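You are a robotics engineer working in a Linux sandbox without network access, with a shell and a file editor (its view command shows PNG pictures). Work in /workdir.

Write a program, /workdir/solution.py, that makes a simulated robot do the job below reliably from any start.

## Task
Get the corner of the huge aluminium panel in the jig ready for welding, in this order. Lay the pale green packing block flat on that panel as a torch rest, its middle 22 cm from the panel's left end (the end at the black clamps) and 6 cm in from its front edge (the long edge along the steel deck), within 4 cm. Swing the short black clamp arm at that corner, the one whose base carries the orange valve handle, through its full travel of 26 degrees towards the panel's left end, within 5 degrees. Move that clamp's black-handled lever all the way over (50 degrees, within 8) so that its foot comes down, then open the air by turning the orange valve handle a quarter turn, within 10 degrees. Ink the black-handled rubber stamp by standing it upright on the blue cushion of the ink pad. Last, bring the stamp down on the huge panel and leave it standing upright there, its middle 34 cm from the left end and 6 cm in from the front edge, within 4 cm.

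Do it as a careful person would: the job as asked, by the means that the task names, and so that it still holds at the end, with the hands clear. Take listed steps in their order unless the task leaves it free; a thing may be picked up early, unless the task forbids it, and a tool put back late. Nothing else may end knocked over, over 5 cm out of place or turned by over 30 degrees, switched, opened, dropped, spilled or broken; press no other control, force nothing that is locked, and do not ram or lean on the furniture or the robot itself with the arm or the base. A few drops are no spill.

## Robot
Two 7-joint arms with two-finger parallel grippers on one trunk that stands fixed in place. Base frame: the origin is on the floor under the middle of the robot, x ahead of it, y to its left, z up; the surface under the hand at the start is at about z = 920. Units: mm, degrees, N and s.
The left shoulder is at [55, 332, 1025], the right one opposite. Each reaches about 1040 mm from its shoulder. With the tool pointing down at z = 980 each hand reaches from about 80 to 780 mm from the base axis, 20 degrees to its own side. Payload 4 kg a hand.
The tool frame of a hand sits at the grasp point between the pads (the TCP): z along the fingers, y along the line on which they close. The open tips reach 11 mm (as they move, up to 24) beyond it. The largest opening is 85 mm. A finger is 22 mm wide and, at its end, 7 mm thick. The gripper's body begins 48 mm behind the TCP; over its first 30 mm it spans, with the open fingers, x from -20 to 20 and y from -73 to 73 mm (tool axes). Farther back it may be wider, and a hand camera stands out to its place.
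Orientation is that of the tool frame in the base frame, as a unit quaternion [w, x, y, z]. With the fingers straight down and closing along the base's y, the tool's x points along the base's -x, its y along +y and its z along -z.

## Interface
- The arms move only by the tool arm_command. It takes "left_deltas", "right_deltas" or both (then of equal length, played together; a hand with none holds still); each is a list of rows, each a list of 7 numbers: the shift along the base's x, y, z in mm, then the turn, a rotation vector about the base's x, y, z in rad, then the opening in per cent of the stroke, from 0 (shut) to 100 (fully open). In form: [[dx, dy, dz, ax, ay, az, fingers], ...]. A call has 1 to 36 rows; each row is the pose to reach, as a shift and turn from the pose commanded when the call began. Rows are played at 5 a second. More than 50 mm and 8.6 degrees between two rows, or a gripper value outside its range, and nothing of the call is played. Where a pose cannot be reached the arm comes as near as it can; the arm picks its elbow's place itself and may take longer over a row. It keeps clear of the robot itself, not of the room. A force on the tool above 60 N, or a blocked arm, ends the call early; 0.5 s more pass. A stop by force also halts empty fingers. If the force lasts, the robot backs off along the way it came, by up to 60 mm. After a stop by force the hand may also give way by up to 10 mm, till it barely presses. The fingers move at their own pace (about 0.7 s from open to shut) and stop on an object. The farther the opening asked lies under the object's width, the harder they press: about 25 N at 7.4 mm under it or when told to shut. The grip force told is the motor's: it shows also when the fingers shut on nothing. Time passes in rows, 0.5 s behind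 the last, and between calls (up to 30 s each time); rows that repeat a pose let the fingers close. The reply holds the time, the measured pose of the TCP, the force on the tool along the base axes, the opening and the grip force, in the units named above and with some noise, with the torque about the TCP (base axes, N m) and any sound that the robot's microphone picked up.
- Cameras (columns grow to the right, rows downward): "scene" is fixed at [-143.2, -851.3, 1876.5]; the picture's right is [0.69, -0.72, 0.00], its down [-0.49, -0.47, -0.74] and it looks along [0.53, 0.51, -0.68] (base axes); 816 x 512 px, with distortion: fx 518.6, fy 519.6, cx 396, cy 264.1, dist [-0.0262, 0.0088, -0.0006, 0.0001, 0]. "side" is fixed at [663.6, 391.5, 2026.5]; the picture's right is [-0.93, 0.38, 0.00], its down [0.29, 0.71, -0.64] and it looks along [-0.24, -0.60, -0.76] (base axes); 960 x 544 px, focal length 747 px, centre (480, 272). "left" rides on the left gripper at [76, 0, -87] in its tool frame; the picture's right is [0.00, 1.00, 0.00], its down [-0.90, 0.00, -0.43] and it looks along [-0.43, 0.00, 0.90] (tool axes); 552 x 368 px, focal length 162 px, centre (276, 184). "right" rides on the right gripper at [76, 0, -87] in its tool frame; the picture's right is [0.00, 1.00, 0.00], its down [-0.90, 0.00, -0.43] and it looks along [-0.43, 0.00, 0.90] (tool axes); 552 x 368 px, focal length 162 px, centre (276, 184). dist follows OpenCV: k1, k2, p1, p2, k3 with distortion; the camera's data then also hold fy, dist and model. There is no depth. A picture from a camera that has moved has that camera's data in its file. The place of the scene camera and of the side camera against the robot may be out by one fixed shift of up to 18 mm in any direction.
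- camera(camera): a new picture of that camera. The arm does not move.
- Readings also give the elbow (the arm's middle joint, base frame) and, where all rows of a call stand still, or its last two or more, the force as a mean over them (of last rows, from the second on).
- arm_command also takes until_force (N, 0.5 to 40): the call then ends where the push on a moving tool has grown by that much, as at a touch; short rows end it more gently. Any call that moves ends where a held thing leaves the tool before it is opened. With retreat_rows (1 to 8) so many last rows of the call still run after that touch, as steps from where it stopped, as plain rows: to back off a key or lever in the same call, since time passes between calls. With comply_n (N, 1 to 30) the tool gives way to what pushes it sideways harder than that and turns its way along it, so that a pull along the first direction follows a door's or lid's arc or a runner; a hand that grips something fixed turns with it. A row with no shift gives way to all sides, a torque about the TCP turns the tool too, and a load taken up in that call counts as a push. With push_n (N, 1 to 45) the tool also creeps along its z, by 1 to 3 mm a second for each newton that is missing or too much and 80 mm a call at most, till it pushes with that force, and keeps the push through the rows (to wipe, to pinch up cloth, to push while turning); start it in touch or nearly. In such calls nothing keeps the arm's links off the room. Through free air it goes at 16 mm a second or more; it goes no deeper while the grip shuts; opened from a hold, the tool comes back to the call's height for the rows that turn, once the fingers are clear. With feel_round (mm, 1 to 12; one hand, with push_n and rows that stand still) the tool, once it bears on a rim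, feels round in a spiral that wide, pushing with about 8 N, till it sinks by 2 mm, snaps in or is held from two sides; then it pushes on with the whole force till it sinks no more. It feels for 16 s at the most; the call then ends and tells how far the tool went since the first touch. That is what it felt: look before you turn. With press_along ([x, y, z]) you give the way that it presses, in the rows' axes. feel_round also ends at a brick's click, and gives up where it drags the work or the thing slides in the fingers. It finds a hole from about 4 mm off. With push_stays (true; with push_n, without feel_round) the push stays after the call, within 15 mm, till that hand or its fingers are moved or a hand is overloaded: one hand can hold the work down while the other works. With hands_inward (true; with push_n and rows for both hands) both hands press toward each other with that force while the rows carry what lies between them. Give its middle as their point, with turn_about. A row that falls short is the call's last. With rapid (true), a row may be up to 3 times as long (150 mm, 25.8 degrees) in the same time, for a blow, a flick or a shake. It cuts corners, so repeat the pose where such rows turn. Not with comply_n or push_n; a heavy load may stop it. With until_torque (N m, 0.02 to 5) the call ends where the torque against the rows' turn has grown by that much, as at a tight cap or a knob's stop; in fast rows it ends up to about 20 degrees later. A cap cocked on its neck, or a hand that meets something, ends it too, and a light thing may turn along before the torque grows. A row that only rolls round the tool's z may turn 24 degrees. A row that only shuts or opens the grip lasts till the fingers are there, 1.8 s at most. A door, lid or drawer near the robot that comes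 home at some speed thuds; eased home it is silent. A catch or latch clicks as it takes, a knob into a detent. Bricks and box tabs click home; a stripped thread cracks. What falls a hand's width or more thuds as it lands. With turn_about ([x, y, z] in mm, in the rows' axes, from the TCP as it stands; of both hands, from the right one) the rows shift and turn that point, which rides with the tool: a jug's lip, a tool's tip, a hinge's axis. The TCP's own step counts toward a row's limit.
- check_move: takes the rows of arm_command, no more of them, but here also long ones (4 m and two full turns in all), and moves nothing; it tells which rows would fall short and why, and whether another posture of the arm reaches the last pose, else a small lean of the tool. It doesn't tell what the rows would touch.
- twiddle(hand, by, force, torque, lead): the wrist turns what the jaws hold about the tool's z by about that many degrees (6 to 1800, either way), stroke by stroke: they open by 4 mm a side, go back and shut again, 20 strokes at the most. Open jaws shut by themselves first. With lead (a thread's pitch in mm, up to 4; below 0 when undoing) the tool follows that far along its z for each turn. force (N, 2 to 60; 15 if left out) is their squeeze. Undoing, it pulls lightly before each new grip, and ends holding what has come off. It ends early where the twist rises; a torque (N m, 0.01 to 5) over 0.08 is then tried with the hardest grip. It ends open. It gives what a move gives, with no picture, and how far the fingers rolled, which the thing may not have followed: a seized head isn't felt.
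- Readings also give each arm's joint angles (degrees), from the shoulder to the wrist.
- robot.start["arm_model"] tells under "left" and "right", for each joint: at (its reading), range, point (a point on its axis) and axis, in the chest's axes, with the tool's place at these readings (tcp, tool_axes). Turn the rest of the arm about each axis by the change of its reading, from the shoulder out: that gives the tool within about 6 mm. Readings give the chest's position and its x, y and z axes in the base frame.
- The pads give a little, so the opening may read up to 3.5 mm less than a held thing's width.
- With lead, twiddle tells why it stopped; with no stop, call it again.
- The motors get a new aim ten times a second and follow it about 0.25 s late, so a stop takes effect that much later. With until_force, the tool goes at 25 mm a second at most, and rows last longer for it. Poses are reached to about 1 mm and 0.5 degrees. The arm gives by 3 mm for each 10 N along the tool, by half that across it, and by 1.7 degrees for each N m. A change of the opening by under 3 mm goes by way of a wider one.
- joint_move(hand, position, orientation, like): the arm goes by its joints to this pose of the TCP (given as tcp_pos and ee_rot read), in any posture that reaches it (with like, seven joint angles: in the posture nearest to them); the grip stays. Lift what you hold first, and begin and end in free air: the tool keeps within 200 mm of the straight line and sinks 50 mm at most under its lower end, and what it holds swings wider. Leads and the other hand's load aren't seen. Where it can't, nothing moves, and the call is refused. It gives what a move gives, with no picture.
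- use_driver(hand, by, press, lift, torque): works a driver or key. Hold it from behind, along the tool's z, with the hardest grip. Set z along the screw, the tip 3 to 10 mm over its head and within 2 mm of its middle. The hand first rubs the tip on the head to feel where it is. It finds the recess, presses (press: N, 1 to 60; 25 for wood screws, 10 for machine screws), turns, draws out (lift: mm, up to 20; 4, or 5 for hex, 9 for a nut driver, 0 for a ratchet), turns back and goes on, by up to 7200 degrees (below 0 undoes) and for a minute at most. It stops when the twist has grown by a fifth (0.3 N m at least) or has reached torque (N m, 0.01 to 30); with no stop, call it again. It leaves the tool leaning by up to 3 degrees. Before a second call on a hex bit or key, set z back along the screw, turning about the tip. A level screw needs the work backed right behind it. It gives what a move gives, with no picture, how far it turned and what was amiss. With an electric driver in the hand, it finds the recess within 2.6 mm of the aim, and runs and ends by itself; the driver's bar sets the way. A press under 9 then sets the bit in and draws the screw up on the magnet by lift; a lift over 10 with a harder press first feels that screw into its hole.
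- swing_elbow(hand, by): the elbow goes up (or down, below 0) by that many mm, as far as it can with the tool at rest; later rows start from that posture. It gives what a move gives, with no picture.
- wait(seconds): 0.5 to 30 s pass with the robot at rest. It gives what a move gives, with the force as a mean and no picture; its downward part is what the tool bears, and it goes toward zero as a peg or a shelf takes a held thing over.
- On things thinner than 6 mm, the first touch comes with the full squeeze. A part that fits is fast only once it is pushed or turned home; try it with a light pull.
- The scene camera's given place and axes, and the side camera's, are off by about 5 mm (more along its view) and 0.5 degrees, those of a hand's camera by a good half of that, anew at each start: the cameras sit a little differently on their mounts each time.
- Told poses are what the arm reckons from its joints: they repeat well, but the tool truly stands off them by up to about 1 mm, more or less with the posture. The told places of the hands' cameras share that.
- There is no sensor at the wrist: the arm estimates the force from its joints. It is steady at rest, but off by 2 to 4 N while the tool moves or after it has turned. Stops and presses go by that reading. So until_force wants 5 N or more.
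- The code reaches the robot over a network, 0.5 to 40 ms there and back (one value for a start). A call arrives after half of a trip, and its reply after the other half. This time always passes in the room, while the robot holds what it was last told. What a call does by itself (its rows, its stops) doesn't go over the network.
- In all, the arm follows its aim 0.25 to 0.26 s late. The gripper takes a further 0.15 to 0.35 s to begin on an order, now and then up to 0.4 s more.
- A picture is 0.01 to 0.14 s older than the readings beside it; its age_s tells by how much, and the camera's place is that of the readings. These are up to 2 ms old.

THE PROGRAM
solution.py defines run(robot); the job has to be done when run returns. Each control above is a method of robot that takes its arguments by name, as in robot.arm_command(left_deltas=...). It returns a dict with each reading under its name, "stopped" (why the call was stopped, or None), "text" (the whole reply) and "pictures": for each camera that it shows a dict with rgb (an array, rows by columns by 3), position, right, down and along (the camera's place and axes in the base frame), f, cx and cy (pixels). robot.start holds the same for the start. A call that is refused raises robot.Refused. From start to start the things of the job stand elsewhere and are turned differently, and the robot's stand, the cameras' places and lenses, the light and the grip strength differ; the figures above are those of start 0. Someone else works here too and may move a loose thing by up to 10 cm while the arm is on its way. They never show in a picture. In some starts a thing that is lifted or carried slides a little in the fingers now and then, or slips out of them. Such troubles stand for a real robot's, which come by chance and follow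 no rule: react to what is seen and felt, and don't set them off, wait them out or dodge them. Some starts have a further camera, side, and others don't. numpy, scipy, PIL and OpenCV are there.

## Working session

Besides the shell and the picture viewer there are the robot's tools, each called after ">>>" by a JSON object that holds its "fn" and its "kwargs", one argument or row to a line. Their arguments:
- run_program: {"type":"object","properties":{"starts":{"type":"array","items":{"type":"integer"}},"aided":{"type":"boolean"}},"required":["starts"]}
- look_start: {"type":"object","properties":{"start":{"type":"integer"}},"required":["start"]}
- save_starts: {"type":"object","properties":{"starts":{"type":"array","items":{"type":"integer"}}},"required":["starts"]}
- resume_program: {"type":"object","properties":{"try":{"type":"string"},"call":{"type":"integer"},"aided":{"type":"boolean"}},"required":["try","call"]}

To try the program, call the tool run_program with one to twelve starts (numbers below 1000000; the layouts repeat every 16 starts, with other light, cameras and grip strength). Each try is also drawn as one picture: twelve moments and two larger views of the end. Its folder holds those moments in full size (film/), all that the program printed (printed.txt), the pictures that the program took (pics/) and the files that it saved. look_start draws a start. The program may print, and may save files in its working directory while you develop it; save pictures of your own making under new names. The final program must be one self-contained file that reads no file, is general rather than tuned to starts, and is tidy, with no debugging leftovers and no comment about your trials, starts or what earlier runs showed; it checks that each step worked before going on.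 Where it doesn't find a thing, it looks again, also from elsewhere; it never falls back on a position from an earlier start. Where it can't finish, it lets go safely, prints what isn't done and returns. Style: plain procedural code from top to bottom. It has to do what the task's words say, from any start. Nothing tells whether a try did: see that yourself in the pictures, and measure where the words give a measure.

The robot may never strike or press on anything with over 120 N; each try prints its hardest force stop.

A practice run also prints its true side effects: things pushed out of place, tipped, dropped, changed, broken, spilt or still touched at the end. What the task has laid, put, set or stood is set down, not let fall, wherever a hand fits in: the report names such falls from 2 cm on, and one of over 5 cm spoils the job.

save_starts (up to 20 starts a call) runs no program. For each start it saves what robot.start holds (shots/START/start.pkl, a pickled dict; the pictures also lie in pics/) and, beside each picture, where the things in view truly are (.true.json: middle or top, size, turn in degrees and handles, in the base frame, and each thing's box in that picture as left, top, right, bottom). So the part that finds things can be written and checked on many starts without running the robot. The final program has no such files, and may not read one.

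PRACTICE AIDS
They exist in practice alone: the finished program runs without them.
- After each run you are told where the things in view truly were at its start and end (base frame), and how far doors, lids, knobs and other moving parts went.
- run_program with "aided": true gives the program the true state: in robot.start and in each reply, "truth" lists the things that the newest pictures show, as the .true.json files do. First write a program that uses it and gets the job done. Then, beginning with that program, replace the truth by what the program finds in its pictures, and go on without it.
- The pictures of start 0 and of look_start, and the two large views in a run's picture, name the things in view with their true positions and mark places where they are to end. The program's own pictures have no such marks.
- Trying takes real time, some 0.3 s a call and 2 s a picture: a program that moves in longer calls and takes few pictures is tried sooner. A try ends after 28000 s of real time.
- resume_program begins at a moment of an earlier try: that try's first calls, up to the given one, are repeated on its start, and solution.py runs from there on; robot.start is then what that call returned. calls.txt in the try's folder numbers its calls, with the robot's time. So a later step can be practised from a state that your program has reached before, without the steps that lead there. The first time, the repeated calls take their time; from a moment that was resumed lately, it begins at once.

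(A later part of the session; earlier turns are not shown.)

View /tmp/v.png

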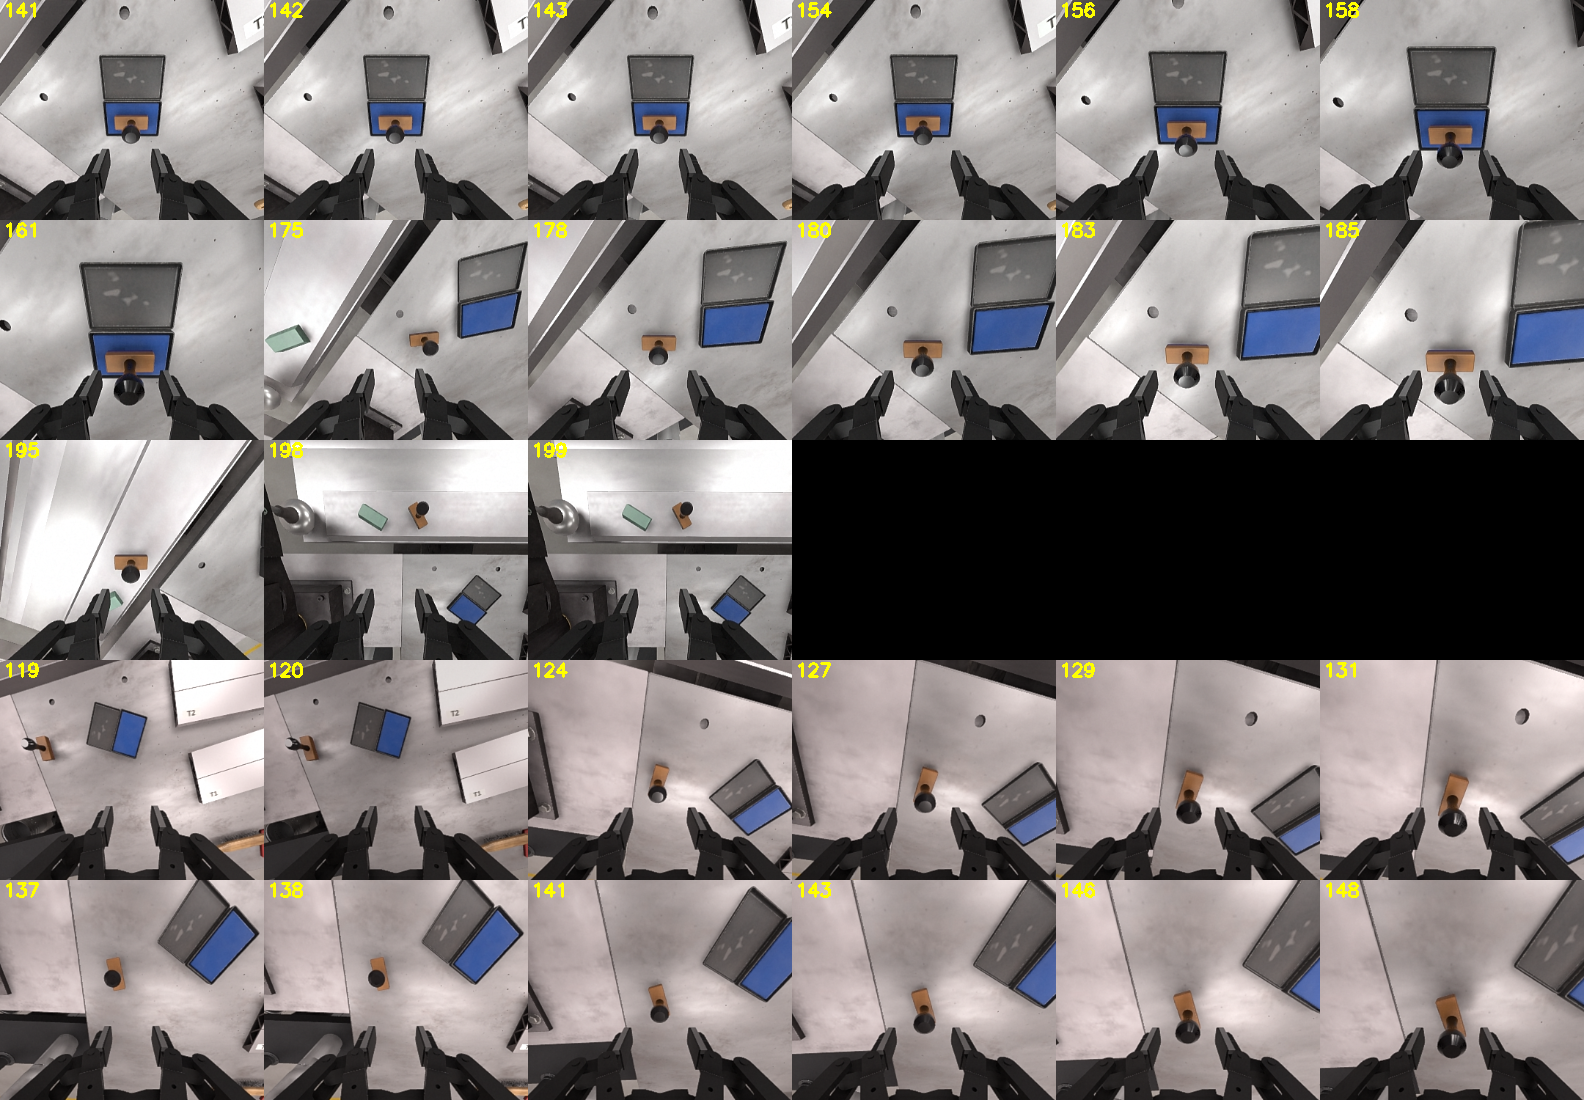

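View /tmp/w.png

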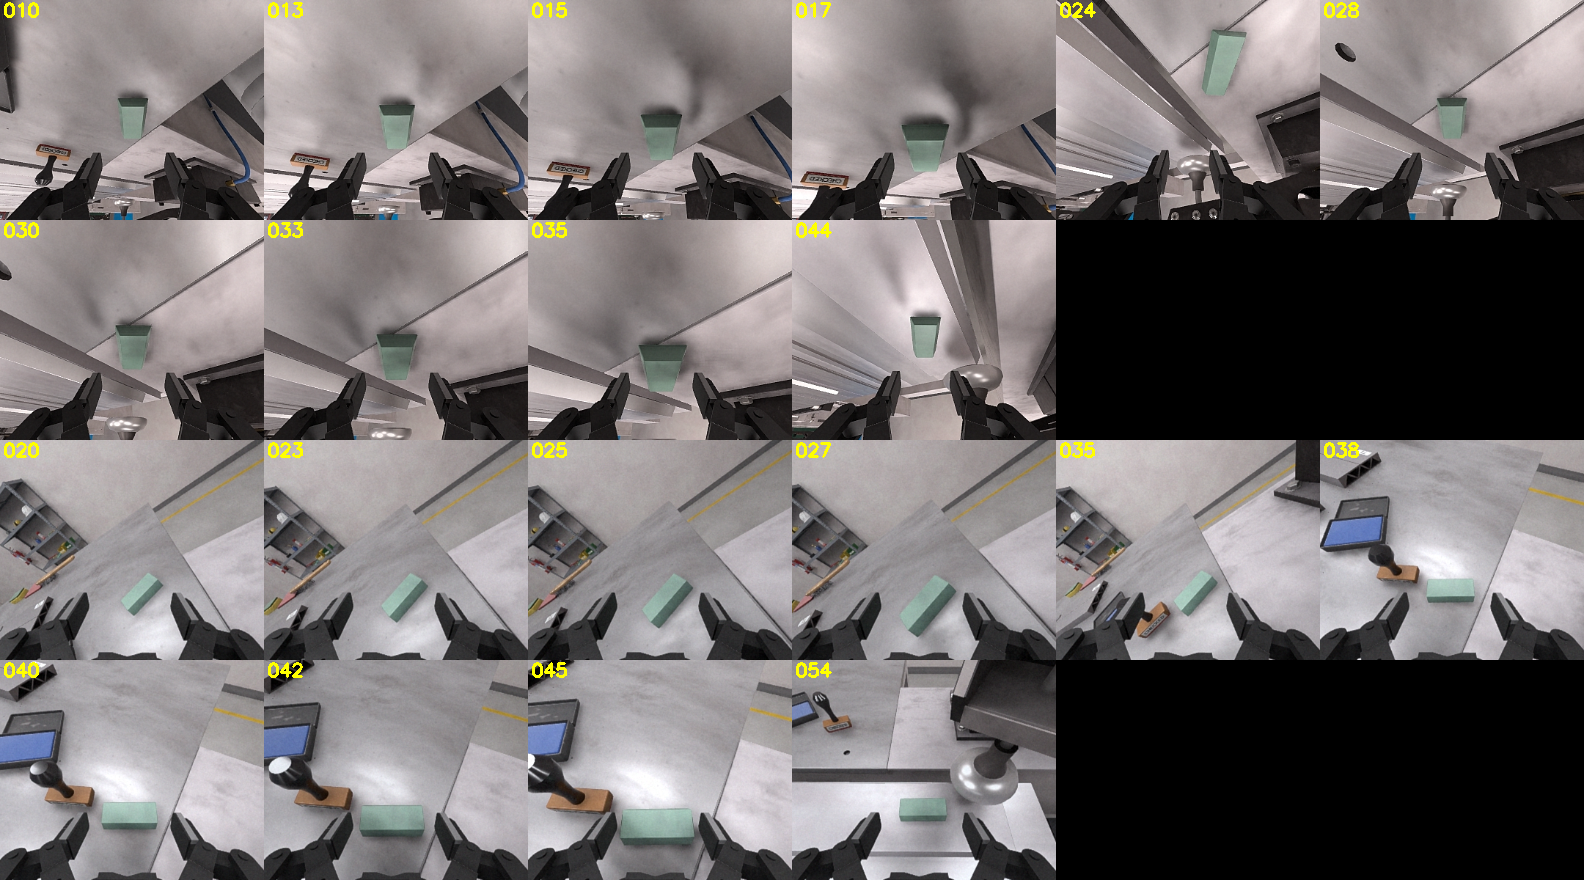

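```bash
cd /workdir && for d in runs/030_* runs/031_*; do cmp -s solution.py $d/solution.py || echo "differs: $d"; done; grep -nE "truth|open\(|imwrite|imread|pickle|\.json|DROPPED|time\.sleep" solution.py; grep -n "print(" solution.py; python3 -c "import ast;ast.parse(open('solution.py').read());print('ok')"
```

```text
1196:            print("The robot refused a move:", refusal)
1201:            print("Not done:", "; ".join(label for label, _, _ in steps[number:]))
1203:        print("Done:", label)
ok
```

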